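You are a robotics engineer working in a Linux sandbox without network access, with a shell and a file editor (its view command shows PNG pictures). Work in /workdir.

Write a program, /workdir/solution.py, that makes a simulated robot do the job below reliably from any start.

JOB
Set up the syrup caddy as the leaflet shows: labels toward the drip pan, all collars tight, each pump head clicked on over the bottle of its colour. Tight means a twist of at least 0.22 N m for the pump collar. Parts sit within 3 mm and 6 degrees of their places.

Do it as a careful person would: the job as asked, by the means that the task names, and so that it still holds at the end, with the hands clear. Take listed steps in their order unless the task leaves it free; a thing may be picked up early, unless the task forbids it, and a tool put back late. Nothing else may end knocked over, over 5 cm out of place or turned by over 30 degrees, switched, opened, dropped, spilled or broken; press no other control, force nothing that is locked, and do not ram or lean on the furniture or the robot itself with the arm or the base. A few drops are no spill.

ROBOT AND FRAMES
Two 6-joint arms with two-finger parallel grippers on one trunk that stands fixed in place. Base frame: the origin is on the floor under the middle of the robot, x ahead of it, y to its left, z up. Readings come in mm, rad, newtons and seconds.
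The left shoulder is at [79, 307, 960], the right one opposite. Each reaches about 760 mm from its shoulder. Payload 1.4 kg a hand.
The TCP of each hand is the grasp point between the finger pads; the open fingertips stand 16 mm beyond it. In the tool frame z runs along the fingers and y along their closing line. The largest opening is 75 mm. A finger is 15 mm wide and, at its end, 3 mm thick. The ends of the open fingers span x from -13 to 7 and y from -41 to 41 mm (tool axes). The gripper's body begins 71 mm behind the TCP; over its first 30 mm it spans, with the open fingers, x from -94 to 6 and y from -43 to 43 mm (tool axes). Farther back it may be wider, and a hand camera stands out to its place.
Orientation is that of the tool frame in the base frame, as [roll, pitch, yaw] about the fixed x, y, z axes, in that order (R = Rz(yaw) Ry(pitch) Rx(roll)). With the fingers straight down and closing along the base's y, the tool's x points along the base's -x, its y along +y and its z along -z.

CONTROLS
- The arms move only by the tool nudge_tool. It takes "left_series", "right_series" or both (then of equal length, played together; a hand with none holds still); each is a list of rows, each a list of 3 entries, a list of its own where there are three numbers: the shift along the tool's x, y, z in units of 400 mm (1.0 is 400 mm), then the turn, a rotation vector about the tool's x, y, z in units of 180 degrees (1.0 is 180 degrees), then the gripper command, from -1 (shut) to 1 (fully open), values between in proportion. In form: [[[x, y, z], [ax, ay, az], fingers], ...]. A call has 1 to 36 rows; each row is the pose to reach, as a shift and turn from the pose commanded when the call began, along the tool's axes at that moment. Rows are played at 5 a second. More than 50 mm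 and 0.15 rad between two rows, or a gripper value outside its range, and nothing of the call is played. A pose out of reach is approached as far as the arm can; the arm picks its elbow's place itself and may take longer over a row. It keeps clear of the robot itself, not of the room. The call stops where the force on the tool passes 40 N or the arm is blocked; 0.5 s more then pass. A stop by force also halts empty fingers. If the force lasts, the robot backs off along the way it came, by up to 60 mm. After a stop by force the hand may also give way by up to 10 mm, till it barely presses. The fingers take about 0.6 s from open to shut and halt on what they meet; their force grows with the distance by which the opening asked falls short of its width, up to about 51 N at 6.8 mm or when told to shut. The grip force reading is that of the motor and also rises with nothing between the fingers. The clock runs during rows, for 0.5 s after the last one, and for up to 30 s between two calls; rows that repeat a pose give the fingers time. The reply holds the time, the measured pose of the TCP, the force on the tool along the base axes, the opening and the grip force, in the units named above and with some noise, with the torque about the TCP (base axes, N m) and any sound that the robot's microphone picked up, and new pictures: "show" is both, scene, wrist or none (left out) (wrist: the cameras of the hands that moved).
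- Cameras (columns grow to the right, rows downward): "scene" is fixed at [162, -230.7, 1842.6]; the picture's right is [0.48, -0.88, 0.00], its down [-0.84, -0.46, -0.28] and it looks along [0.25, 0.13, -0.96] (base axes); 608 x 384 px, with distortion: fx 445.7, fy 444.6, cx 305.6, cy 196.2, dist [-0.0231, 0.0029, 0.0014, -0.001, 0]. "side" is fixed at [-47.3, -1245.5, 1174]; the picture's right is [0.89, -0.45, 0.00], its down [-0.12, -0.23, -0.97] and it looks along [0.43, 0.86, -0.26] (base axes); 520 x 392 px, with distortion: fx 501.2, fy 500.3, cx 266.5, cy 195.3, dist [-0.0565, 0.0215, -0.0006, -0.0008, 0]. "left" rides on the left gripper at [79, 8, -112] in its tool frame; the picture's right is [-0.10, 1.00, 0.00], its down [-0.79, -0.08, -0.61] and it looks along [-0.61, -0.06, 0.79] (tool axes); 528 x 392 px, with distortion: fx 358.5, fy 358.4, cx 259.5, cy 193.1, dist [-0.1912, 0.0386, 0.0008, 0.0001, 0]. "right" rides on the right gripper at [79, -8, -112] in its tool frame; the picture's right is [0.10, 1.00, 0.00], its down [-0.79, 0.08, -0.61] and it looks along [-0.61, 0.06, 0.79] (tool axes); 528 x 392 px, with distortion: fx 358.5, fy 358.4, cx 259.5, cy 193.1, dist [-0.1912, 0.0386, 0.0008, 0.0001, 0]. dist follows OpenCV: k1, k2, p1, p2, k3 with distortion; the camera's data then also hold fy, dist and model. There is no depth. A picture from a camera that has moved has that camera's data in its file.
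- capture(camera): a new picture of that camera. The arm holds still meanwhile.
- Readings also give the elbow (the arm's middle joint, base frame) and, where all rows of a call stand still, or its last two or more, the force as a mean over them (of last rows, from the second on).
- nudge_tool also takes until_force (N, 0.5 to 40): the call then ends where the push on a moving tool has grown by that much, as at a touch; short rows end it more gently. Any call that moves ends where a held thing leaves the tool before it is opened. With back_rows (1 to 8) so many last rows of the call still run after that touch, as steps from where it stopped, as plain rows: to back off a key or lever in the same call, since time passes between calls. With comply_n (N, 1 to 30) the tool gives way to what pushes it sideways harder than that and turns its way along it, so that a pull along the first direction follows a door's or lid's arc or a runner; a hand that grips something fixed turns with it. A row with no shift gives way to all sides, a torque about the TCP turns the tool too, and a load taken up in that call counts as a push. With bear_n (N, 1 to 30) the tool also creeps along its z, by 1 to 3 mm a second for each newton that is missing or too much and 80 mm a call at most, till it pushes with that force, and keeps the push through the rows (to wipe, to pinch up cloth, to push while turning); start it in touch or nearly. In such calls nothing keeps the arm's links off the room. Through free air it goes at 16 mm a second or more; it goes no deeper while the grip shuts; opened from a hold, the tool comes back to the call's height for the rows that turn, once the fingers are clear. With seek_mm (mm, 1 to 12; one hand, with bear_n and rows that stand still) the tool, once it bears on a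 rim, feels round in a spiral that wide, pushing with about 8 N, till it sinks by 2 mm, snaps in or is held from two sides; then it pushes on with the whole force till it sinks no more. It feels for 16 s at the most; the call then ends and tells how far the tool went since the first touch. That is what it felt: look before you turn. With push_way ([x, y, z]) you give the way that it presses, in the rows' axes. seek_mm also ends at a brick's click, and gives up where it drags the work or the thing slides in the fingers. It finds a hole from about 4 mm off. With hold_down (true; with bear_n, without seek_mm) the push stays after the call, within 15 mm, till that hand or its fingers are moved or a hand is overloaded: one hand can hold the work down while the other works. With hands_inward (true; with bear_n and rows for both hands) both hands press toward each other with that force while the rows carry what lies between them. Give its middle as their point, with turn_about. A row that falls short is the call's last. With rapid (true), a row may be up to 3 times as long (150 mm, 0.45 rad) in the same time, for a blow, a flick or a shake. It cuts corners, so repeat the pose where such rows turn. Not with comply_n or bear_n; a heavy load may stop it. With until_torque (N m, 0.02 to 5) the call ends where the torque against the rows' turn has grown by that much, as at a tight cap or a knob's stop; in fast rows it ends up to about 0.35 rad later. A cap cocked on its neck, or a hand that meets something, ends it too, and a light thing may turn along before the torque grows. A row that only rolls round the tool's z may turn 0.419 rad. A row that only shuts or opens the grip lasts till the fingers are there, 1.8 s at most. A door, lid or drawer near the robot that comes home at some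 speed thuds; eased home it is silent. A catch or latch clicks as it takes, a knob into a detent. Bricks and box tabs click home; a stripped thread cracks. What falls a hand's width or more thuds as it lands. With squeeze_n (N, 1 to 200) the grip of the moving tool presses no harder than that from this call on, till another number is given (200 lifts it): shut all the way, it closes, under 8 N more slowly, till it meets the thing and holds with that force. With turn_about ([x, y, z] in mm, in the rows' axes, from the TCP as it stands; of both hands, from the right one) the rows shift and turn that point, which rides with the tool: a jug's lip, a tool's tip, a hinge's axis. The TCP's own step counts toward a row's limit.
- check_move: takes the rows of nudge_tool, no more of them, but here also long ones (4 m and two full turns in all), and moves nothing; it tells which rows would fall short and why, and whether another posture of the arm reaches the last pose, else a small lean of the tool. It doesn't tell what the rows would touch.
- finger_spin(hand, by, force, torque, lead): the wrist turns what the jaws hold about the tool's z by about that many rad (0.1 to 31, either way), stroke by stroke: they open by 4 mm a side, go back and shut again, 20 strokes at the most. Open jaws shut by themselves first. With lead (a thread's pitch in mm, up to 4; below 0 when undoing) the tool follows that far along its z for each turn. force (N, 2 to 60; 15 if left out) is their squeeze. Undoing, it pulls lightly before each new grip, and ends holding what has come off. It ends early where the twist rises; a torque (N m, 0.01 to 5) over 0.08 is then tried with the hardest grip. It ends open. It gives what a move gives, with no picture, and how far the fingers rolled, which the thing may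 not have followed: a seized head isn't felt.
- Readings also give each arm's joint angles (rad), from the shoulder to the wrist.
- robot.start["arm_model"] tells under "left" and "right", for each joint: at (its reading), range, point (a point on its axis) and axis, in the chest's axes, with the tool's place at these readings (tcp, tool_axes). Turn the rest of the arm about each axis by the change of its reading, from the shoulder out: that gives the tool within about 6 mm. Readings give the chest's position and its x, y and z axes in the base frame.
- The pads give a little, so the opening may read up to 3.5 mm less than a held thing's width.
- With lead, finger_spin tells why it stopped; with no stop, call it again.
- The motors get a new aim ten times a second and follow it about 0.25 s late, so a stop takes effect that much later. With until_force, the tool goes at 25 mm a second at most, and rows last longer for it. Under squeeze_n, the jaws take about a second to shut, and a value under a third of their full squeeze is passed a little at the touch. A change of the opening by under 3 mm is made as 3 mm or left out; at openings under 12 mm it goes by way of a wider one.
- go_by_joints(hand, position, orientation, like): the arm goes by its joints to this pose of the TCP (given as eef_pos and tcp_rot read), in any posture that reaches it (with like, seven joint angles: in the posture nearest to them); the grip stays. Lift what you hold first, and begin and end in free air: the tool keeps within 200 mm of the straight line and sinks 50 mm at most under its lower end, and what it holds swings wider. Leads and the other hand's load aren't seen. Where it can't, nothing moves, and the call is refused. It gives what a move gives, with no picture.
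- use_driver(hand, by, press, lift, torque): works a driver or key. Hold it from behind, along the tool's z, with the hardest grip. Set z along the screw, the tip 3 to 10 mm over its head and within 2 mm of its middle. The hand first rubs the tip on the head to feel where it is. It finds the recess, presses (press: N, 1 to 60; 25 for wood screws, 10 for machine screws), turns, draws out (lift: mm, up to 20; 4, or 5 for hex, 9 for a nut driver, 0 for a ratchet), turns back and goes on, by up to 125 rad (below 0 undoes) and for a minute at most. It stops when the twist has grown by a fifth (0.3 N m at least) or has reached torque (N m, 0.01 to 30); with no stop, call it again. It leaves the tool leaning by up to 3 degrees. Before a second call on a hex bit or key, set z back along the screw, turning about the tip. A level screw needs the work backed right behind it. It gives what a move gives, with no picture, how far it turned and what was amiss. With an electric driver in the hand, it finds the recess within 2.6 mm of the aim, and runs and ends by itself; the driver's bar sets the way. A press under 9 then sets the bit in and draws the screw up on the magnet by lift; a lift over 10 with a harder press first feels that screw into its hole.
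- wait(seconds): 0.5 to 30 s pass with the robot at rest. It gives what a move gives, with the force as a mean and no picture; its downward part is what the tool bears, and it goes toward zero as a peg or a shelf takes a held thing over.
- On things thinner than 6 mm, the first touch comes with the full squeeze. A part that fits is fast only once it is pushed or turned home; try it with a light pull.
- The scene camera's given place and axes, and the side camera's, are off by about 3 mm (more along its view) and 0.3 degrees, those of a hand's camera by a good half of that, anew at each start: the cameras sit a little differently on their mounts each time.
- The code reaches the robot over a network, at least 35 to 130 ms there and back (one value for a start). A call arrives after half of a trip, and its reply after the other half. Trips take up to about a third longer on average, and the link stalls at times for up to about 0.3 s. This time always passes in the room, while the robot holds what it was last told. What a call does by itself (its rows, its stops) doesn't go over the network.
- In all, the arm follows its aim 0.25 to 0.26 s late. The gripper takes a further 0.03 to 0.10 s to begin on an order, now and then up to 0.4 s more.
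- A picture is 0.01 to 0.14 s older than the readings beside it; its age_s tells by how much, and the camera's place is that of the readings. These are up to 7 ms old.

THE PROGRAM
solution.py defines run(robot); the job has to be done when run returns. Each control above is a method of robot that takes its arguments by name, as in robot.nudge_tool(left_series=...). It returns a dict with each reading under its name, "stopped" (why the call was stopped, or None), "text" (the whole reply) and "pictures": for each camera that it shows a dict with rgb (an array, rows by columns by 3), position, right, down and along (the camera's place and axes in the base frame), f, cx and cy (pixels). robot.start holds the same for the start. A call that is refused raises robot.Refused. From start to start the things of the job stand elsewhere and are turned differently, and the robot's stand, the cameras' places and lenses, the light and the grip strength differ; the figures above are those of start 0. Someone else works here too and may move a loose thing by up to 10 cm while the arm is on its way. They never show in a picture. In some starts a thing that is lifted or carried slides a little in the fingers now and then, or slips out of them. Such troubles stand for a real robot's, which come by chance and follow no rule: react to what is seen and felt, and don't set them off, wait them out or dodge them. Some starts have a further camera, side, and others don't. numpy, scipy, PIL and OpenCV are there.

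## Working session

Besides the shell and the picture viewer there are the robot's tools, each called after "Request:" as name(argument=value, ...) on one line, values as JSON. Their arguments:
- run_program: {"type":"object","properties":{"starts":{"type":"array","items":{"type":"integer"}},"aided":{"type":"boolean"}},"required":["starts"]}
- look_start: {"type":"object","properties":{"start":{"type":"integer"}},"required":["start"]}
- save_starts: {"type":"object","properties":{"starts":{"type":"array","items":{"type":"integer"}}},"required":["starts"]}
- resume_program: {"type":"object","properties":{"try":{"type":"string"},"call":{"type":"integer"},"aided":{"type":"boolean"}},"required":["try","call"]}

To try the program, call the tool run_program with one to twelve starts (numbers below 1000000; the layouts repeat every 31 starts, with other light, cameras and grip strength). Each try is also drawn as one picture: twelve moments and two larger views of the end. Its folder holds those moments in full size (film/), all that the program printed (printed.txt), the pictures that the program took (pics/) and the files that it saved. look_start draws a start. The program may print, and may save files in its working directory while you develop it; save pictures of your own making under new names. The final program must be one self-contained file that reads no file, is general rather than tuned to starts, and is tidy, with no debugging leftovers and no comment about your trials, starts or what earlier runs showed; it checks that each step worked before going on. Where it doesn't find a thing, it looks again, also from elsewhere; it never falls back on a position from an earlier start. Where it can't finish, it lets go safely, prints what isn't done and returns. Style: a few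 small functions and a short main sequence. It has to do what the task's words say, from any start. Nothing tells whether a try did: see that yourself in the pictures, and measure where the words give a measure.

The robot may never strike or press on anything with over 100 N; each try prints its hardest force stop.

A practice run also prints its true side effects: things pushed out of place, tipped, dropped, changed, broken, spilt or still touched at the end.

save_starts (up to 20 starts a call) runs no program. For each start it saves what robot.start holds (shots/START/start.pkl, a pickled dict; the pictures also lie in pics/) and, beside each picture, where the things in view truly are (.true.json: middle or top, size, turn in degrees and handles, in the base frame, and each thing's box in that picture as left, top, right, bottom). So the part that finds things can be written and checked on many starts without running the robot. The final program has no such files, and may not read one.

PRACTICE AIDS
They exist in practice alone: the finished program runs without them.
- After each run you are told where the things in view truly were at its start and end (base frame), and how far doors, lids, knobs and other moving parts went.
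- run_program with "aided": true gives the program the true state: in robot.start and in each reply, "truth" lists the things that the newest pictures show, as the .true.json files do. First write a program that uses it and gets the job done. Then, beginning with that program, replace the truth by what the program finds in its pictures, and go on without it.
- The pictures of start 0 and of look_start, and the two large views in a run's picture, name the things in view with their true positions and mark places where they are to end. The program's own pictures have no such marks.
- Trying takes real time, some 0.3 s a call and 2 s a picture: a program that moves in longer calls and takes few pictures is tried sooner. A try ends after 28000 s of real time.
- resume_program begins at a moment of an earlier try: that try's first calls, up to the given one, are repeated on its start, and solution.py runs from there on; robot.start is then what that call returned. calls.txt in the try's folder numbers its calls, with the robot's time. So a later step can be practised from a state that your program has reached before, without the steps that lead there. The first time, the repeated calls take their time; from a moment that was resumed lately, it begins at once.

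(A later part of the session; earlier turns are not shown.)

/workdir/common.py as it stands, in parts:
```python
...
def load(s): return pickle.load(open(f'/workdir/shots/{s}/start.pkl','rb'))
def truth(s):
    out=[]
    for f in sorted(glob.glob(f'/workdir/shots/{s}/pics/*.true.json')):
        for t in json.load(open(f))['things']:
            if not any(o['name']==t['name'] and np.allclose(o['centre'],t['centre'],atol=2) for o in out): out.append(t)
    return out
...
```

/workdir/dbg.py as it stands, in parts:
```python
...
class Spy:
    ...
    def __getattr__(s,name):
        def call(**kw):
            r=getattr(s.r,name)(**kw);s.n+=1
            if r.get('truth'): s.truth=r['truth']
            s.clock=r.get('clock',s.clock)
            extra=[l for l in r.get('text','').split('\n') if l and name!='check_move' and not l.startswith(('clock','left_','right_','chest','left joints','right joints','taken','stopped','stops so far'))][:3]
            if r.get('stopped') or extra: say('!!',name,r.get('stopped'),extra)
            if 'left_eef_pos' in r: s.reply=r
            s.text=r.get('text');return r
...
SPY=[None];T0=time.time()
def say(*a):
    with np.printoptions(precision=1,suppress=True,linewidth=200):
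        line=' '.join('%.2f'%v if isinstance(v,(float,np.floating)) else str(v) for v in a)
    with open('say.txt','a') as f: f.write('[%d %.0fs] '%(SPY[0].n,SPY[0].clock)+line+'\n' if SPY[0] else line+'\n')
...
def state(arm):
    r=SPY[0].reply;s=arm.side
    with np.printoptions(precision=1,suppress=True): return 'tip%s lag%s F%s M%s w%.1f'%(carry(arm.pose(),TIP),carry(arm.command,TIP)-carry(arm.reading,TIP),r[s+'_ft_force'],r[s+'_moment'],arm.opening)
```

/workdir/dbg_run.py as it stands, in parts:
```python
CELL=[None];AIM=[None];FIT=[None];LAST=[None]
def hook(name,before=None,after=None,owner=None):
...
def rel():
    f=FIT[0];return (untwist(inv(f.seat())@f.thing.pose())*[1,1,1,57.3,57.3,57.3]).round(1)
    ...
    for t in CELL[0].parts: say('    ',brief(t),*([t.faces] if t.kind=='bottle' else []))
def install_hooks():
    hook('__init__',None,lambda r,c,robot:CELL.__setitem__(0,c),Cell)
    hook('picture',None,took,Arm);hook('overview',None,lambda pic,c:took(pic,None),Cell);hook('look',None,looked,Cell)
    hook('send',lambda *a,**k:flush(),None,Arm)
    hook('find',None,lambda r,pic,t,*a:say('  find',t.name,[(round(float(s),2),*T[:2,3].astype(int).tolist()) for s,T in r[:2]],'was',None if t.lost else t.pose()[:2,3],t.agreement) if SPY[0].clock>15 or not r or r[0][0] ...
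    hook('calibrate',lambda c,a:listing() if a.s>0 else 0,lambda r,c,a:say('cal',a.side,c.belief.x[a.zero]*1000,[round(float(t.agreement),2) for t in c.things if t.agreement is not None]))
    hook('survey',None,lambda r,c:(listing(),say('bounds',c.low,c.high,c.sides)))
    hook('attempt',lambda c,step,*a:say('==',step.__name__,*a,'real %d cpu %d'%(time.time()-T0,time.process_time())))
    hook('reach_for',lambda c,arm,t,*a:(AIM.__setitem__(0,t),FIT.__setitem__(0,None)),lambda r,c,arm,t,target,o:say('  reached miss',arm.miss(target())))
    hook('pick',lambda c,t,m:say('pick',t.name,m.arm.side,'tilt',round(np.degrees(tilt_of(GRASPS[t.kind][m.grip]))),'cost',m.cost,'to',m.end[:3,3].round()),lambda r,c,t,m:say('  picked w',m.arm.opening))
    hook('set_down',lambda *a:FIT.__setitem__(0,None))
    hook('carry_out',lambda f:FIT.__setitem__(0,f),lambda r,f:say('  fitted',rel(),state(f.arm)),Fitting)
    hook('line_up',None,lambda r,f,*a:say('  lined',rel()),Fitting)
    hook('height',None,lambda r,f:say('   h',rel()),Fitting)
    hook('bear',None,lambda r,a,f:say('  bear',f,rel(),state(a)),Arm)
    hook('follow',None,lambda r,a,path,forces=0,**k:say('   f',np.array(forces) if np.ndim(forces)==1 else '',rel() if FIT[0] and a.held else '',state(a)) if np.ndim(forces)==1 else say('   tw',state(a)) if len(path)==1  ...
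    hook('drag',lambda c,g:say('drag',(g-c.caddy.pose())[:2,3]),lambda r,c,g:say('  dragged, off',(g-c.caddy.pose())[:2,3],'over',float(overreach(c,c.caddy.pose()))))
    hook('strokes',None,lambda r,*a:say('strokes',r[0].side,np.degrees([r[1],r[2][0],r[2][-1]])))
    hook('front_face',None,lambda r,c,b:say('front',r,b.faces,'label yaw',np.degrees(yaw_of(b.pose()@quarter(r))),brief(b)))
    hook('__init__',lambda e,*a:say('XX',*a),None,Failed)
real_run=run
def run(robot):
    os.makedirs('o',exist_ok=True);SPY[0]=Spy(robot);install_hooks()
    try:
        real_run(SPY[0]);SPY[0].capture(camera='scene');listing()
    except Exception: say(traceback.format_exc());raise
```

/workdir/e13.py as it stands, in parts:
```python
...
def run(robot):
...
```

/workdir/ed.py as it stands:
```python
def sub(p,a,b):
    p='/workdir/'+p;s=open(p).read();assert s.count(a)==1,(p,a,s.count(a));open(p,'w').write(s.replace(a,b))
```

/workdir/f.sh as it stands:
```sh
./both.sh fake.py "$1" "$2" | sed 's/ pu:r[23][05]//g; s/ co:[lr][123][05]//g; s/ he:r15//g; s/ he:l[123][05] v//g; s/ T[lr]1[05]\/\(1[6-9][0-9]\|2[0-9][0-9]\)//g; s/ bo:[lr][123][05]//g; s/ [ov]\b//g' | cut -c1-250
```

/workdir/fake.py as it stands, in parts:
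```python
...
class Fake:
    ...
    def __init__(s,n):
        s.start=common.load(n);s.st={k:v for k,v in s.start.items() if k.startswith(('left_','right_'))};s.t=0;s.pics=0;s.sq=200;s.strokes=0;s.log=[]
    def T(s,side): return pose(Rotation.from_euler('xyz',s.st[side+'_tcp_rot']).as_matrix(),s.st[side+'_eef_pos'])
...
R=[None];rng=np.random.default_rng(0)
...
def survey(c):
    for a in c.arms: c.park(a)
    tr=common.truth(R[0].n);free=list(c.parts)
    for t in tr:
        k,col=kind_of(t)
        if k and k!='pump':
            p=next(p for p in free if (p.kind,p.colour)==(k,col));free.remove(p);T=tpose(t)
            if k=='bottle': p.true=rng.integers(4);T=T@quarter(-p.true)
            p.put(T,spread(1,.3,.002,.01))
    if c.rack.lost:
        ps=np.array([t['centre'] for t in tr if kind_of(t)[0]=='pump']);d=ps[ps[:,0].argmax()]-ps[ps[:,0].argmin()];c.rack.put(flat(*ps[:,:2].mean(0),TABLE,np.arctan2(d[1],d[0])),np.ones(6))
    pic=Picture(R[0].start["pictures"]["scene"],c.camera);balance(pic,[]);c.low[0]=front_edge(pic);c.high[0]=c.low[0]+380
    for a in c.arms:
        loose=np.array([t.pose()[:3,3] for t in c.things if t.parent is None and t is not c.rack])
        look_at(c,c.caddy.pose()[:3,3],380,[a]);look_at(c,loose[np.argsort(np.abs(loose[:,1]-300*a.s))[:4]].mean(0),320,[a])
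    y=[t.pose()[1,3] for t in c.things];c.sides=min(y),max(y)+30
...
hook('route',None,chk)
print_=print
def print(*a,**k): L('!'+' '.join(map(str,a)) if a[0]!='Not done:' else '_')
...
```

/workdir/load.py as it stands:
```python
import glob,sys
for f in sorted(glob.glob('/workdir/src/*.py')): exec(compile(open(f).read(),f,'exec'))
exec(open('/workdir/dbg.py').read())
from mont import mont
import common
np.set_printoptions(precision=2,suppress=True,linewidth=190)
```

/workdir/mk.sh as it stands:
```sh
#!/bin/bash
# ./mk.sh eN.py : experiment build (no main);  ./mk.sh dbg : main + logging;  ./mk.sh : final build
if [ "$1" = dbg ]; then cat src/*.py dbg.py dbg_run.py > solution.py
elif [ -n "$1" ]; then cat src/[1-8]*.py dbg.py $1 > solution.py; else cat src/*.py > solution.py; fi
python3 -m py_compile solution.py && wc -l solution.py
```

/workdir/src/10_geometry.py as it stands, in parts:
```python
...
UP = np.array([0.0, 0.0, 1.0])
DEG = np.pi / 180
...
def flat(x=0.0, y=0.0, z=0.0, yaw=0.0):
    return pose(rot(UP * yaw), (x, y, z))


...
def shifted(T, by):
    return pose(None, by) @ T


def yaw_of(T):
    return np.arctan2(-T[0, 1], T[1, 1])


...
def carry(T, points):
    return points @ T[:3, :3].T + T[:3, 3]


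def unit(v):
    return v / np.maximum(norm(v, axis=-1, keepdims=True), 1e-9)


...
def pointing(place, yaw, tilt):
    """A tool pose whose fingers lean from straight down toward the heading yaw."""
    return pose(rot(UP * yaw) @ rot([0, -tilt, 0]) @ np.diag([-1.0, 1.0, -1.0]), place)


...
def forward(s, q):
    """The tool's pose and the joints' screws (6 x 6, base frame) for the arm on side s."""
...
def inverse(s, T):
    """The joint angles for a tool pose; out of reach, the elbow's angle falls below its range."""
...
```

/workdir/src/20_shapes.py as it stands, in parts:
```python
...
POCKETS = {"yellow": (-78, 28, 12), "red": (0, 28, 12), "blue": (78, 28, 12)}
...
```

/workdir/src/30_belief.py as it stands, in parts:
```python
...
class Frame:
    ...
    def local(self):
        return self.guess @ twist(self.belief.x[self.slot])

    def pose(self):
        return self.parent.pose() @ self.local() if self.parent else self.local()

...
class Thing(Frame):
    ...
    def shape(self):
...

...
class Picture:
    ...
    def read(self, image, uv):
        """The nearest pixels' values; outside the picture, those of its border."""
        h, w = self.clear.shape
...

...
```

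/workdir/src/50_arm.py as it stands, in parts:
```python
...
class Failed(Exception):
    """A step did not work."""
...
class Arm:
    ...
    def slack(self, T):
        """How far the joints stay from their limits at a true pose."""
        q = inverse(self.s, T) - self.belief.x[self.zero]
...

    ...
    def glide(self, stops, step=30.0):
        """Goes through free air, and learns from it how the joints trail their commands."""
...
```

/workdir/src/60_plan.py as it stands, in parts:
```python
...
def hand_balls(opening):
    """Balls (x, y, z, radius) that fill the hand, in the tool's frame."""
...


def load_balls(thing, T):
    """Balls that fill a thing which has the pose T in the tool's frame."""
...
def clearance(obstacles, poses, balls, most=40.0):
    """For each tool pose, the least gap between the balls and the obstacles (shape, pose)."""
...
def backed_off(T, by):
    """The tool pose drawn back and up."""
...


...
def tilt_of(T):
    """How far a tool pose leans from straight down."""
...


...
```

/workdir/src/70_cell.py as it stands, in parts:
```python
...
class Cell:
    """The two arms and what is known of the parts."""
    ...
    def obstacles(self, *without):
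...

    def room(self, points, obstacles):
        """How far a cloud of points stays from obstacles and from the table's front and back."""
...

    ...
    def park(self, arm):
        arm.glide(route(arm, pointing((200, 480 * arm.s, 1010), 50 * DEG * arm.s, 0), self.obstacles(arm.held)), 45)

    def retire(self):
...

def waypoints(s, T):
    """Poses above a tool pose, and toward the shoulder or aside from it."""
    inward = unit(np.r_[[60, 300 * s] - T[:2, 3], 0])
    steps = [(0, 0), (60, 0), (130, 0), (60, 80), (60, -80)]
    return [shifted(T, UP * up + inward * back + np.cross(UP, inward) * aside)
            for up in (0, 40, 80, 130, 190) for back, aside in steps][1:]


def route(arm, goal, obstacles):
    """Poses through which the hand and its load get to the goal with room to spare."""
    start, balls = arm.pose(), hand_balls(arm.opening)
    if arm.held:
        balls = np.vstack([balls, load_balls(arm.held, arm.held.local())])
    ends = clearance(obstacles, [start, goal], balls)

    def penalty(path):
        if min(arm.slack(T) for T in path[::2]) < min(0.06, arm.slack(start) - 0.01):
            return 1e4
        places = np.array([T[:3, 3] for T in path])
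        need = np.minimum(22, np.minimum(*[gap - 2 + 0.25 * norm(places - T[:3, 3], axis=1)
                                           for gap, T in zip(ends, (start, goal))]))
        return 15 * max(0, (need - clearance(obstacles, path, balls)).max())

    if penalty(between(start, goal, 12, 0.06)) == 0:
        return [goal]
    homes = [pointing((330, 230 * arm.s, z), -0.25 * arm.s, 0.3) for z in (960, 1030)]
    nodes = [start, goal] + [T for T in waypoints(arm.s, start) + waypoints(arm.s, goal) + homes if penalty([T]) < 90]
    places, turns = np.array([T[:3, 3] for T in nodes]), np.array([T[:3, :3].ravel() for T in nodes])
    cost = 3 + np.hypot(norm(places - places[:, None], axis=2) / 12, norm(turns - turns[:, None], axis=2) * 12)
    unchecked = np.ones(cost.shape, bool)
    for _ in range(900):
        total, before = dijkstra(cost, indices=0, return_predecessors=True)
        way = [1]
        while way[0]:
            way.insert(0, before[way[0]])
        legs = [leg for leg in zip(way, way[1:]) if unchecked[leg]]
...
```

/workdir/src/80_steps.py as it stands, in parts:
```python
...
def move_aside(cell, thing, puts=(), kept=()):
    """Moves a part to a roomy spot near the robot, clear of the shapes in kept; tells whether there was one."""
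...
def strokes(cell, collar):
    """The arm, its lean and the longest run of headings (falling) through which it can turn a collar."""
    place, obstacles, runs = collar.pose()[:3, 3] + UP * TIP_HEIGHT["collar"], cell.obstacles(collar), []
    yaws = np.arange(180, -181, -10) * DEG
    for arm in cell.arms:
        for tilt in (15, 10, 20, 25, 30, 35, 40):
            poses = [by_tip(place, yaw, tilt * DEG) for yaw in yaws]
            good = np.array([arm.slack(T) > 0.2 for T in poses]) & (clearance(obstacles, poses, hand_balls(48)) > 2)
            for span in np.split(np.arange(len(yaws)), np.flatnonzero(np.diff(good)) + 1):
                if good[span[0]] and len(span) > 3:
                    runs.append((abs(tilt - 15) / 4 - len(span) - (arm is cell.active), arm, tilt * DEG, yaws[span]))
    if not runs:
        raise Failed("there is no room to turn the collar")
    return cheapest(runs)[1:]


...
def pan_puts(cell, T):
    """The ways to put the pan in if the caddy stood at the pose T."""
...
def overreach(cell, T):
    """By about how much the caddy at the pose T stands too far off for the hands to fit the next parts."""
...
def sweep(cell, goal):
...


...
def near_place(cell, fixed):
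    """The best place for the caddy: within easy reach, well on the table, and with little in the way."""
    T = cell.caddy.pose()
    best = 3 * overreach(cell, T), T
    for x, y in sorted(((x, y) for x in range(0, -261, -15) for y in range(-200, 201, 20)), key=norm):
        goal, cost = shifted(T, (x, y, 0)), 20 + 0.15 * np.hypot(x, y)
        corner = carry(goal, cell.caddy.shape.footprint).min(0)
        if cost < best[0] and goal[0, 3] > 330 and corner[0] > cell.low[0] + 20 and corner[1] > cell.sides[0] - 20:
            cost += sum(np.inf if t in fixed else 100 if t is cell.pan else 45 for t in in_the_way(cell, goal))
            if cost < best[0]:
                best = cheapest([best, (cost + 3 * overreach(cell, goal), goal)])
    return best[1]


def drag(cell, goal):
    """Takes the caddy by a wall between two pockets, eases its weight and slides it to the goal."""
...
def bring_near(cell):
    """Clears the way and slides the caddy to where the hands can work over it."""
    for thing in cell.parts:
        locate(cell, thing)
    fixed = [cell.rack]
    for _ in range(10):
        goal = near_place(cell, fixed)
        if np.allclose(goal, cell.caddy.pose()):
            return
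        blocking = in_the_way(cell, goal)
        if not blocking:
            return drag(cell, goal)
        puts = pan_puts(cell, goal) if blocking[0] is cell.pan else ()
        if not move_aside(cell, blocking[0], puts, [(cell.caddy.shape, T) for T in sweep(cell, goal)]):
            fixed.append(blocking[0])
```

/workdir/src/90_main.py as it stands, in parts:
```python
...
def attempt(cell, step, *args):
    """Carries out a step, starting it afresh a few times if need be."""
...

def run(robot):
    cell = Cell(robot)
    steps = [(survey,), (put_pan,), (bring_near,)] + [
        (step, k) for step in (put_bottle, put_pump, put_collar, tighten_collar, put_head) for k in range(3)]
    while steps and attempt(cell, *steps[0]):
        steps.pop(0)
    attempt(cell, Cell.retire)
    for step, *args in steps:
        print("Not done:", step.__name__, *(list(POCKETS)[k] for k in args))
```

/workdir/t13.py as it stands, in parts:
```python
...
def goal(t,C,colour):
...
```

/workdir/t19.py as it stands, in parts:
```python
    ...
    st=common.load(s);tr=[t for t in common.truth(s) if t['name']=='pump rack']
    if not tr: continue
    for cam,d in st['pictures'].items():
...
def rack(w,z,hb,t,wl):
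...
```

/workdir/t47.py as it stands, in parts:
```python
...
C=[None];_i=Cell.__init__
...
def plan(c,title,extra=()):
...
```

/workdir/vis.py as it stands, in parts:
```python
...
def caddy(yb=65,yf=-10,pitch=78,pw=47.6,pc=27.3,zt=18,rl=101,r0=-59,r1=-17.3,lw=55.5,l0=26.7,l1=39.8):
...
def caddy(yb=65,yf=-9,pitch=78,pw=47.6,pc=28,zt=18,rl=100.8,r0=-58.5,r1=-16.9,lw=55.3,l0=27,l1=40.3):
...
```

View /workdir/view/a.png

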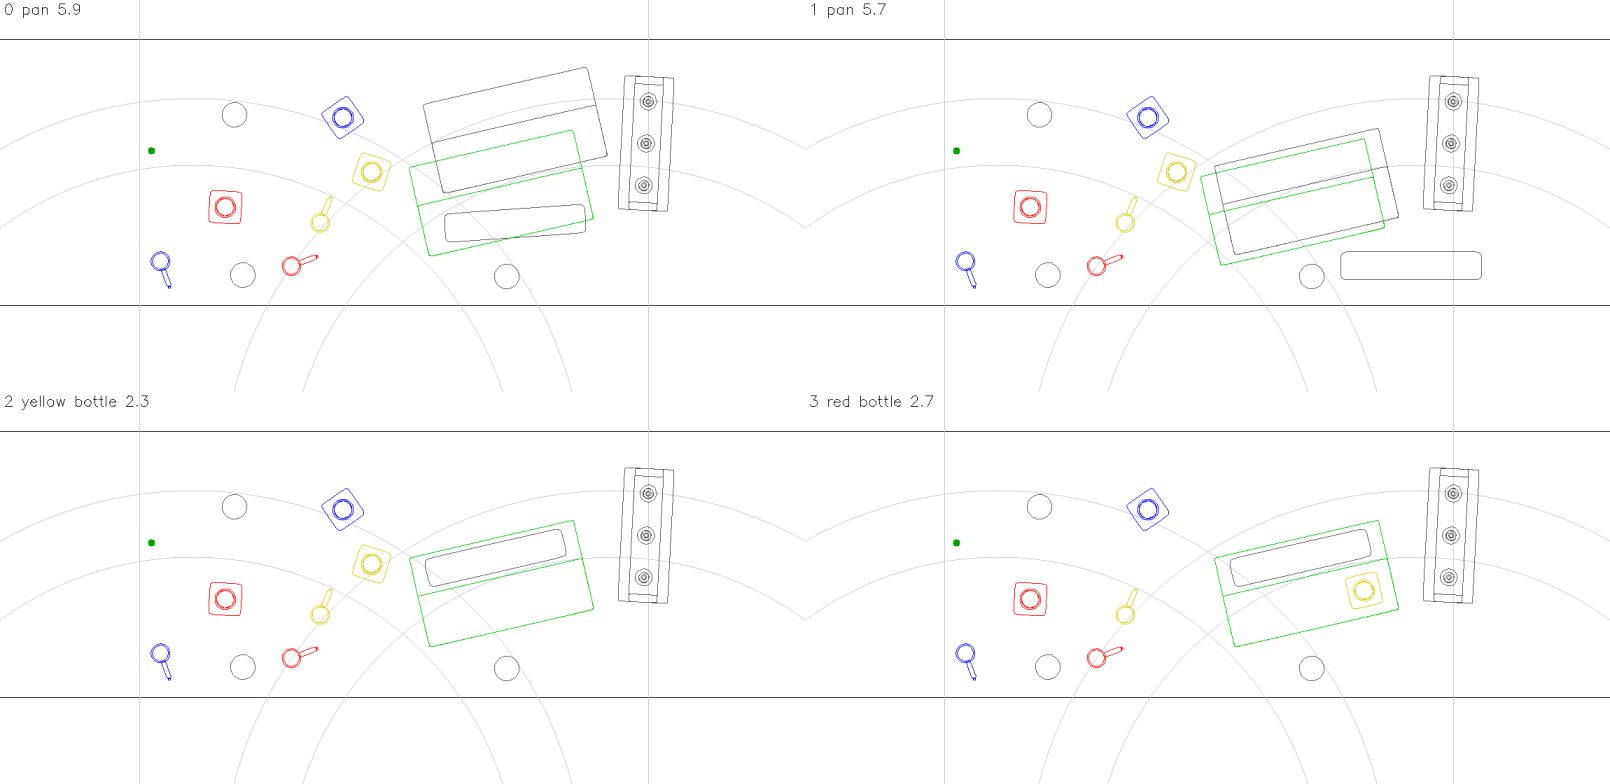

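```bash
cd /workdir && python3 - <<'E'
from ed import sub
sub('src/80_steps.py','(cost + 3 * overreach(cell, goal), goal)','(cost + 3 * overreach(cell, shifted(goal, (8, 0, 0))), goal)')
sub('src/80_steps.py','''        if not blocking:
            return drag(cell, goal)
        puts = pan_puts(cell, goal) if blocking[0] is cell.pan else ()
        if not move_aside(cell, blocking[0], puts, [(cell.caddy.shape, T) for T in sweep(cell, goal)]):
            fixed.append(blocking[0])
''','''        puts = pan_puts(cell, goal) if blocking[:1] == [cell.pan] else ()
        if not blocking:
            drag(cell, goal)
        elif not move_aside(cell, blocking[0], puts, [(cell.caddy.shape, T) for T in sweep(cell, goal)]):
            fixed.append(blocking[0])
''')
sub('fake.py','s.start=common.load(n);','s.start=common.load(n%31);')
sub('fake.py','tr=common.truth(R[0].n);','tr=common.truth(R[0].n%31);')
sub('t47.py','common.truth(R[0].n)','common.truth(R[0].n%31)')
sub('fake.py','''    for a in c.arms:
        loose''','''    if R[0].n>30:
        g=np.random.default_rng(R[0].n)
        for a in c.arms: c.belief.x[a.zero]=g.normal(size=6)*[.012,.012,.012,.05,.04,.05];c.park(a)
        for t in g.permutation([t for t in c.things if t.parent is None and t is not c.rack])[:3]:
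            for _ in range(50):
                a=g.uniform(0,7);T=shifted(t.pose(),g.uniform(40,100)*np.array([np.cos(a),np.sin(a),0]))@flat(yaw=g.normal()*.1)
                P=carry(T,t.shape.footprint)
                if c.room(P,[(u.shape,u.pose()) for u in c.things if u is not t])>20 and P[:,1].min()>c.rack.pose()[1,3]: t.guess=T;break
    for a in c.arms:
        loose''')
E
./f.sh "range(31,62,2)" "range(32,62,2)"
```

```text
31 927s 93p cpu12 pa:r10 DRAG[-45 -40] over5 Tr15/149
32 1015s 102p cpu23 pa:r10 DRAG[-105   20] over0 pa:r10
33 997s 101p cpu17 pa:r15 DRAG[-90 -20] over9 DRAG[-30   0] over0
34 921s 92p cpu16 pa:l20 DRAG[-60 -80] over4 Tr15/150 he:l15
35 926s 91p cpu14 pa:r10 DRAG[-60 -40] over6
36 932s 93p cpu19 pa:r20 DRAG[-120    0] over0 he:l15 he:r25
37 936s 94p cpu14 pa:r10 DRAG[-90   0] over0
38 1010s 100p cpu22 pa:r20 co:l5 co:r5 DRAG[-150    0] over0 he:l15 he:l35(6)
39 859s 83p cpu10 pa:r10 DRAG[-30   0] over0
40 938s 92p cpu13 pa:r10 DRAG[-45   0] over0
41 22s 4p cpu2 pa:l20 !put_pan: there is no free way for the hand pa:l20 !put_pan: there is no free way for the hand pa:l20 !put_pan: there is no free way for the hand pa:l20 !put_pan: there is no free way for the hand pa:l20 !put_pan: there is no fr
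42 960s 97p cpu21 DRAG[-15   0] over0 pa:r20 DRAG[-195   40] over0 he:l20(7) !put_head: there is no free way for the hand
43 944s 93p cpu16 pa:r10 DRAG[-120    0] over0
44 968s 96p cpu14 DRAG[-30   0] over0 pa:r20 DRAG[-60   0] over0
45 1073s 108p cpu19 pa:r15 DRAG[-120  -60] over0 bo:l50
46 1071s 112p cpu20 DRAG[-30   0] over0 pa:r15 DRAG[-105  -40] over0 bo:l50
47 5s 0p cpu0 !survey: there is no free way for the hand !survey: there is no free way for the hand !survey: there is no free way for the hand !survey: there is no free way for the hand !survey: there is no free way for the hand _ _ _ _ _ _ _ _ _ _ _
48 899s 88p cpu12 pa:r15 DRAG[-90   0] over0
49 12s 0p cpu0 !survey: there is no free way for the hand !survey: there is no free way for the hand !survey: there is no free way for the hand !survey: there is no free way for the hand !survey: there is no free way for the hand _ _ _ _ _ _ _ _ _ _ 
50 141s 21p cpu4 pa:r15 DRAG[-105  -40] over2 !put_bottle: there is no free way for the hand !put_bottle: there is no free way for the hand !put_bottle: there is no free way for the hand !put_bottle: there is no free way for the hand !put_bottle: the
51 934s 93p cpu39 DRAG[-45 -60] over0 pa:r25 DRAG[-165   40] over0 Tr15/150 he:l15 he:l30(6) !put_head: there is no free way for the hand he:l30(6) !put_head: there is no free way for the hand he:l30(6) !put_head: there is no free way for the hand he
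52 977s 99p cpu18 pa:r15 DRAG[-60 -20] over0 pa:r25 DRAG[-45 -20] over0 he:l40 he:l40
53 946s 93p cpu25 pa:r20 DRAG[-150   20] over3 Tl15/150 he:l15 he:l20(8) he:l15(9) he:r30(6)
54 931s 92p cpu13 pa:r15 DRAG[-105    0] over3
55 880s 86p cpu12 pa:r5 he:r10
56 962s 93p cpu13 pa:r20 DRAG[-150  -20] over0 he:r10
57 1060s 110p cpu19 DRAG[-30  20] over0 pa:r30 he:r10 DRAG[-120  -60] over27 bo:l0 Tr15/140 he:l15 he:r20(7)
58 145s 22p cpu4 pa:r15 DRAG[-60 -60] over0 !put_bottle: there is no free way for the hand !put_bottle: there is no free way for the hand !put_bottle: there is no free way for the hand !put_bottle: there is no free way for the hand !put_bottle: there
59 932s 92p cpu13 pa:r10 DRAG[-30 -20] over0 he:l40
60 295s 43p cpu16 pa:r25 DRAG[-75 -20] over0 pa:r25 !put_pump: there is no free way for the hand !put_pump: there is no free way for the hand !put_pump: there is no free way for the hand !put_pump: there is no free way for the hand !put_pump: there i
61 868s 83p cpu11 pa:r5
```

```bash
cd /workdir && cat > t50.py <<'E'
import sys;exec(open('/workdir/fake.py').read().split("if __name__")[0])
class Stop(BaseException): pass
_r=route
def route(arm,goal,obst):
    try: return _r(arm,goal,obst)
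    except Failed:
        balls=hand_balls(arm.opening)
        if arm.held: balls=np.vstack([balls,load_balls(arm.held,arm.held.local())])
        q=lambda T:inverse(arm.s,T)-arm.belief.x[arm.zero]
        print_(R[0].n,arm.side,arm.held and arm.held.name,'slack %.2f %.2f'%(arm.slack(arm.pose()),arm.slack(goal)),'gap',clearance(obst,[arm.pose(),goal],balls),'\n   ',arm.pose()[:3,3].round(),q(arm.pose()),'->',goal[:3,3].round(),q(goal),arm.belief.x[arm.zero][3:],flush=True)
        raise Stop
for n in eval(sys.argv[1]):
    R[0]=Fake(n);R[0].n=n
    try: run(R[0])
    except Stop: pass
E
python3 t50.py "[41,47,49,50]" > /tmp/b0 & python3 t50.py "[58,60,42,51]"; wait; cat /tmp/b0
```

```text
58 left None slack 0.74 0.03 gap [15.08 40.  ] 
    [380.  49. 873.] [ 0.61  0.44  1.74  0.8   1.25 -0.91] -> [ 200.  480. 1010.] [-0.9   0.    1.73  1.5   1.6  -0.02] [-0.07 -0.03 -0.01]
60 left None slack 0.58 0.04 gap [13.89 40.  ] 
    [409. -22. 885.] [0.81 0.69 1.28 0.96 1.96 0.82] -> [ 200.  480. 1010.] [-0.89  0.01  1.69  1.5   1.62 -0.08] [-0.06 -0.05  0.05]
42 right red head slack 0.20 0.38 gap [10.25 14.05] 
    [378.  53. 792.] [0.84 0.98 1.11 1.18 1.78 1.86] -> [ 427. -108.  953.] [0.48 0.5  1.3  1.16 1.66 0.44] [-0.04  0.04  0.04]
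51 right None slack 0.17 0.04 gap [40. 40.] 
    [429. -40. 981.] [0.62 0.66 0.89 1.37 1.62 0.11] -> [ 200. -480. 1010.] [-0.89 -0.02  1.71  1.49  1.58 -0.05] [-0.06 -0.01  0.01]
41 right None slack 0.68 0.04 gap [40. 40.] 
    [342.  23. 906.] [ 0.85  0.49  1.55  0.85  1.61 -0.04] -> [ 200. -480. 1010.] [-0.9   0.02  1.72  1.5   1.6  -0.09] [-0.07 -0.03  0.06]
47 left None slack 0.10 0.00 gap [40. 40.] 
    [ 222.  499. 1012.] [-0.9   0.    1.7   1.44  1.57 -0.03] -> [ 200.  480. 1010.] [-0.9   0.    1.72  1.53  1.63  0.01] [-0.1  -0.06 -0.04]
49 right None slack 0.10 0.01 gap [40. 40.] 
    [ 213. -498. 1012.] [-0.9   0.    1.7   1.44  1.57 -0.03] -> [ 200. -480. 1010.] [-0.9   0.02  1.7   1.53  1.58 -0.03] [-0.1  -0.01 -0.  ]
50 left None slack 0.90 0.03 gap [14.43 40.  ] 
    [433.  41. 872.] [0.66 0.52 1.63 0.63 1.82 0.61] -> [ 200.  480. 1010.] [-0.91  0.01  1.69  1.5   1.5  -0.02] [-0.07  0.07 -0.01]
```

```bash
cd /workdir && python3 - <<'E'
from ed import sub
sub('src/70_cell.py','''        arm.glide(route(arm, pointing((200, 480 * arm.s, 1010), 50 * DEG * arm.s, 0), self.obstacles(arm.held)), 45)
''','''        aside = pointing((210, 495 * arm.s, 1010), 52 * DEG * arm.s, 0.2)
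        arm.glide(route(arm, aside, self.obstacles(arm.held)), 25 if arm.held else 45)
''')
s=open('/workdir/src/70_cell.py').read();a=s.index('def waypoints');b=s.index('def route')
sub('src/70_cell.py',s[a:b],'''def waypoints(s, start, goal):
    """Poses above both ends of a way, above the joints' way between them, and before the shoulder."""
    found = [pointing((330, 230 * s, z), -0.25 * s, 0.3) for z in (960, 1030)]
    for T in (start, goal):
        inward = unit(np.r_[[60, 300 * s] - T[:2, 3], 0])
        steps = [(0, 0), (60, 0), (130, 0), (60, 80), (60, -80)]
        found += [shifted(T, UP * up + inward * back + np.cross(UP, inward) * aside)
                  for up in (0, 40, 80, 130, 190) for back, aside in steps][1:]
    for q in np.linspace(inverse(s, start), inverse(s, goal), 4):
        found += [forward(s, q - [0, up, 0, 0, 0, 0])[0] for up in (0.15, 0.35)]
    return found


''')
sub('src/70_cell.py','''    homes = [pointing((330, 230 * arm.s, z), -0.25 * arm.s, 0.3) for z in (960, 1030)]
    nodes = [start, goal] + [T for T in waypoints(arm.s, start) + waypoints(arm.s, goal) + homes if penalty([T]) < 90]
''','''    nodes = [start, goal] + [T for T in waypoints(arm.s, start, goal) if penalty([T]) < 90]
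''')
sub('src/70_cell.py','''    ends = clearance(obstacles, [start, goal], balls)
''','''    ends = clearance(obstacles, [start, goal], balls)
    least = min(0.07, arm.slack(start), arm.slack(goal)) - 0.01
''')
sub('src/70_cell.py','< min(0.06, arm.slack(start) - 0.01):','< least:')
E
./f.sh "[41,47,49,50]+list(range(62,90,2))" "[58,60,42,51]+list(range(63,90,2))"
```

```text
41 931s 91p cpu14 pa:l20 DRAG[-150  -40] over0 he:l15 he:l15
42 958s 97p cpu21 DRAG[-15   0] over0 pa:r20 DRAG[-195   40] over0 he:l20(7) !put_head: there is no free way for the hand
47 900s 89p cpu12 pa:r10 DRAG[-75   0] over0
49 955s 93p cpu15 pa:r20 DRAG[-165    0] over0
50 948s 92p cpu13 pa:r15 DRAG[-105  -40] over2
51 996s 101p cpu24 DRAG[-45 -60] over0 pa:r25 DRAG[-165   40] over0 Tr15/150 he:l15 he:l30(6)
58 1002s 101p cpu16 pa:r15 DRAG[-60 -60] over0
60 1019s 106p cpu23 pa:r25 DRAG[-75 -20] over0 pa:r25 he:l30(6)
62 894s 89p cpu12 pa:r10 DRAG[-15 -40] over34 Tr20/130 Tr15/149 Tr15/149 he:l15(9) he:r20(7)
63 1003s 101p cpu22 pa:r10 DRAG[-120    0] over0 pa:r15
64 965s 96p cpu15 pa:r15 DRAG[-90 -20] over9 DRAG[-30   0] over0
65 980s 96p cpu21 pa:r20 DRAG[-120  -40] over0 he:l15
66 944s 94p cpu15 pa:r10 DRAG[-90 -20] over0
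67 981s 101p cpu18 pa:r20 DRAG[-165  -20] over0
68 887s 89p cpu13 pa:r15 DRAG[-90   0] over0
69 983s 100p cpu18 pa:r20 DRAG[-150  -20] over0 he:l15
70 887s 86p cpu12 pa:r10 DRAG[-30 -20] over0
71 927s 92p cpu14 pa:r10 DRAG[-45   0] over0
72 963s 94p cpu16 pa:l20 DRAG[-150  -40] over0 he:l15 he:r25
73 1013s 102p cpu22 DRAG[-30 -60] over0 pa:r20 DRAG[-180    0] over0
74 941s 94p cpu16 pa:r10 DRAG[-135  -40] over0
75 991s 100p cpu15 DRAG[-15   0] over0 pa:r25 DRAG[-75   0] over0
76 1079s 112p cpu23 DRAG[-30   0] over0 pa:r15 DRAG[-120    0] over0 bo:l50 Tr15/150
77 1076s 112p cpu20 DRAG[-45   0] over0 pa:r15 DRAG[-75 -40] over4 bo:l50 Tr15/150 Tr15/149 he:l35(6)
78 925s 93p cpu14 pa:r10 DRAG[-75   0] over0
79 935s 92p cpu14 pa:r15 DRAG[-90   0] over0
80 967s 95p cpu17 pa:r15 DRAG[-165    0] over0
81 920s 93p cpu14 pa:r15 DRAG[-105  -40] over2
82 1041s 105p cpu24 DRAG[-30   0] over0 pa:r20 DRAG[-150   40] over10 Tl15/150 REACH he:l30(6) he:l15 he:l35(7) he:r10
83 991s 102p cpu20 pa:r15 DRAG[-60 -20] over0 pa:r25 DRAG[-45 -20] over0 he:l40
84 932s 89p cpu21 pa:r20 DRAG[-150   20] over3 REACH he:l15
85 919s 92p cpu15 pa:r15 DRAG[-120  -20] over0
86 935s 94p cpu14 pa:r10 DRAG[-15 -20] over0
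87 1013s 101p cpu16 pa:r20 DRAG[-150  -20] over0 bo:l45
88 1040s 106p cpu20 pa:r30 DRAG[-120  -80] over28 bo:l0 pu:r40 Tl15/140 Tr20/130 he:l15 he:r25(9)
89 973s 101p cpu18 pa:r15 DRAG[-60 -60] over0
```

```bash
cd /workdir && cat > t51.py <<'E'
import sys;exec(open('/workdir/t47.py').read().rsplit("if __name__",1)[0])
Failed.__init__=_a;_n=Fake.nudge_tool
def nt(s,**k):
    n=s.log.count('REACH');r=_n(s,**k)
    if s.log.count('REACH')>n: print_([f.name+':'+str(f.lineno) for f in traceback.extract_stack()[-9:-1]]);raise Stop
    return r
Fake.nudge_tool=nt;_r=route
def route(arm,goal,obst):
    try: return _r(arm,goal,obst)
    except Failed:
        c=C[0];balls=np.vstack([hand_balls(arm.opening),load_balls(arm.held,arm.held.local())]);T=arm.pose()
        print_([(up,round(arm.slack(shifted(T,UP*up)),2),clearance(obst,[shifted(T,UP*up)],balls).round()[0]) for up in(0,20,40,80,130,190)],np.degrees([tilt_of(T),yaw_of(T),yaw_of(goal)]))
        cv2.imwrite('view/a.png',plan(c,''));raise Stop
for n in eval(sys.argv[1]):
    R[0]=Fake(n);R[0].n=n
    try: run(R[0])
    except Stop: pass
E
python3 t51.py "[82,84]" > /tmp/b0 & python3 t51.py "[42]"; wait; cat /tmp/b0
```

```text
[(0, np.float64(0.2), np.float64(10.0)), (20, np.float64(0.2), np.float64(7.0)), (40, np.float64(0.2), np.float64(1.0)), (80, np.float64(0.09), np.float64(26.0)), (130, np.float64(-0.14), np.float64(40.0)), (190, np.float64(-0.44), np.float64(40.0))] [ 15.   -60.    -0.83]
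['run:96', 'attempt:85', 'tighten_collar:30', 'tighten:335', 'let_go_of:347', 'glide:133', 'follow:117', 'send:86']
['run:96', 'attempt:85', 'tighten_collar:30', 'tighten:335', 'let_go_of:347', 'glide:133', 'follow:117', 'send:86']
```

```bash
cd /workdir && python3 - <<'E'
from ed import sub
sub('src/80_steps.py','''            good = np.array([arm.slack(T) > 0.2 for T in poses]) & (clearance(obstacles, poses, hand_balls(48)) > 2)
''','''            good = np.array([arm.slack(T) > 0.2 and arm.slack(backed_off(T, 55)) > 0.03 for T in poses])
            good &= clearance(obstacles, poses, hand_balls(48)) > 2
''')
s=open('/workdir/src/90_main.py').read();a=s.index('def run(robot)')
sub('src/90_main.py',s[a:],'''STEPS = [(survey,), (put_pan,), (bring_near,)] + [
    (step, k) for step in (put_bottle, put_pump, put_collar, tighten_collar, put_head) for k in range(3)]


def run(robot):
    cell, steps = Cell(robot), list(STEPS)
    while steps and attempt(cell, *steps[0]):
        steps.pop(0)
    attempt(cell, Cell.retire)
    for step, *args in steps:
        print("Not done:", step.__name__, *(list(POCKETS)[k] for k in args))
''')
sub('dbg_run.py',"say('==',step.__name__,*a,'real %d cpu %d'%(time.time()-T0,time.process_time())))","(say('==',step.__name__,*a,'real %d cpu %d'%(time.time()-T0,time.process_time())),dump(c)))")
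sub('dbg_run.py',"hook('bear',None,lambda r,a,f:say('  bear',f,rel(),state(a)),Arm)","hook('bear',None,lambda r,a,T,f:say('  bear',f,rel(),state(a)),Arm)")
sub('dbg_run.py',"def install_hooks():",'''class Pk(pickle.Pickler):
    def persistent_id(s,o): return 'spy' if isinstance(o,Spy) else o.__name__ if isinstance(o,type) and globals().get(o.__name__) is o else None
class Unpk(pickle.Unpickler):
    def persistent_load(s,k): return SPY[0] if k=='spy' else globals()[k]
def dump(c):
    with open('o/%04d.cell'%SPY[0].n,'wb') as f: Pk(f).dump(c)
def install_hooks():''')
sub('dbg_run.py',"        real_run(SPY[0]);","""        if 'RESUME' in globals():
            c=CELL[0]=Unpk(open(RESUME[0],'rb')).load();SPY[0].reply=robot.start
            for st in STEPS[RESUME[1]]:
                if not attempt(c,*st): break
            attempt(c,Cell.retire)
        else: real_run(SPY[0])
        """)
sub('dbg_run.py',"if not tr","if not tr") if 0 else 0
sub('dbg.py',"if r.get('stopped') or extra: say('!!',name,r.get('stopped'),extra)","if r.get('stopped') or extra: say('!!',name,'torque' if 'torque grew' in str(r.get('stopped')) else (r.get('stopped'),extra))")
sub('dbg_run.py',"lambda e,*a:say('XX',*a)","lambda e,*a:'torque grew' in str(a) or say('XX',*a)")
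E
sed -i 's/^        SPY\[0\].capture/        SPY[0].capture/' dbg_run.py; tail -14 dbg_run.py; ./f.sh "[82,0]" "[84,26]"; ./mk.sh dbg
```

```text
    hook('front_face',None,lambda r,c,b:say('front',r,b.faces,'label yaw',np.degrees(yaw_of(b.pose()@quarter(r))),brief(b)))
    hook('__init__',lambda e,*a:'torque grew' in str(a) or say('XX',*a),None,Failed)
real_run=run
def run(robot):
    os.makedirs('o',exist_ok=True);SPY[0]=Spy(robot);install_hooks()
    try:
        if 'RESUME' in globals():
            c=CELL[0]=Unpk(open(RESUME[0],'rb')).load();SPY[0].reply=robot.start
            for st in STEPS[RESUME[1]]:
                if not attempt(c,*st): break
            attempt(c,Cell.retire)
        else: real_run(SPY[0])
        SPY[0].capture(camera='scene');listing()
    except Exception: say(traceback.format_exc());raise
  File "/workdir/fake.py", line 85, in <module>
    try: run(R[0])
         ~~~^^^^^^
  File "/workdir/src/90_main.py", line 98, in run
    while steps and attempt(cell, *steps[0]):
                    ~~~~~~~^^^^^^^^^^^^^^^^^
  File "/workdir/src/90_main.py", line 85, in attempt
    step(cell, *args)
    ~~~~^^^^^^^^^^^^^
  File "/workdir/src/70_cell.py", line 207, in survey
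    picture = cell.overview()
  File "/workdir/src/70_cell.py", line 45, in overview
    picture = Picture(self.robot.capture(camera="scene")["pictures"]["scene"], self.camera)
                      ^^^^^^^^^^^^^^^^^^
AttributeError: 'Fake' object has no attribute 'capture'

0 5s 0p cpu0 Traceback (most recent call last):
  File "/workdir/fake.py", line 85, in <module>
    try: run(R[0])
         ~~~^^^^^^
  File "/workdir/src/90_main.py", line 98, in run
    while steps and attempt(cell, *steps[0]):
                    ~~~~~~~^^^^^^^^^^^^^^^^^
  File "/workdir/src/90_main.py", line 85, in attempt
    step(cell, *args)
    ~~~~^^^^^^^^^^^^^
  File "/workdir/src/70_cell.py", line 207, in survey
    picture = cell.overview()
  File "/workdir/src/70_cell.py", line 45, in overview
    picture = Picture(self.robot.capture(camera="scene")["pictures"]["scene"], self.camera)
                      ^^^^^^^^^^^^^^^^^^
AttributeError: 'Fake' object has no attribute 'capture'

  File "/workdir/fake.py", line 85, in <module>
    try: run(R[0])
         ~~~^^^^^^
  File "/workdir/src/90_main.py", line 98, in run
    while steps and attempt(cell, *steps[0]):
                    ~~~~~~~^^^^^^^^^^^^^^^^^
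  File "/workdir/src/90_main.py", line 85, in attempt
    step(cell, *args)
    ~~~~^^^^^^^^^^^^^
  File "/workdir/src/70_cell.py", line 207, in survey
    picture = cell.overview()
  File "/workdir/src/70_cell.py", line 45, in overview
    picture = Picture(self.robot.capture(camera="scene")["pictures"]["scene"], self.camera)
                      ^^^^^^^^^^^^^^^^^^
AttributeError: 'Fake' object has no attribute 'capture'

  File "/workdir/fake.py", line 85, in <module>
    try: run(R[0])
         ~~~^^^^^^
  File "/workdir/src/90_main.py", line 98, in run
    while steps and attempt(cell, *steps[0]):
                    ~~~~~~~^^^^^^^^^^^^^^^^^
  File "/workdir/src/90_main.py", line 85, in attempt
    step(cell, *args)
    ~~~~^^^^^^^^^^^^^
  File "/workdir/src/70_cell.py", line 207, in survey
    picture = cell.overview()
  File "/workdir/src/70_cell.py", line 45, in overview
    picture = Picture(self.robot.capture(camera="scene")["pictures"]["scene"], self.camera)
                      ^^^^^^^^^^^^^^^^^^
AttributeError: 'Fake' object has no attribute 'capture'

26 5s 0p cpu0 Traceback (most recent call last):
82 6s 0p cpu0 Traceback (most recent call last):
84 6s 0p cpu0 Traceback (most recent call last):
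1925 solution.py
```

```bash
cd /workdir && python3 - <<'E'
from ed import sub
sub('fake.py',"print_=print","STEPS[0]=(survey,)\nprint_=print")
sub('dbg_run.py',"install_hooks()\n    try:","install_hooks();STEPS[0]=(survey,)\n    try:")
E
./f.sh "[82,0]" "[84,26]" 2>&1 | head -8; ./mk.sh dbg; mkdir -p old/src_021 && cp src/*.py old/src_021/
```

```text
0 931s 93p cpu12 pa:r10 DRAG[-45 -40] over5 Tr15/149
26 1034s 106p cpu19 pa:r30 DRAG[-120  -80] over28 bo:l0 pu:r40 Tl20/130 Tr20/130 he:l20(7) he:r25(9)
82 1042s 105p cpu23 DRAG[-30   0] over0 pa:r20 DRAG[-150   40] over10 Tl15/130 Tr15/150 he:l30(6) he:l15 he:l35(7) he:r10
84 935s 89p cpu20 pa:r20 DRAG[-150   20] over3 Tl15/150 he:l15
1925 solution.py
```

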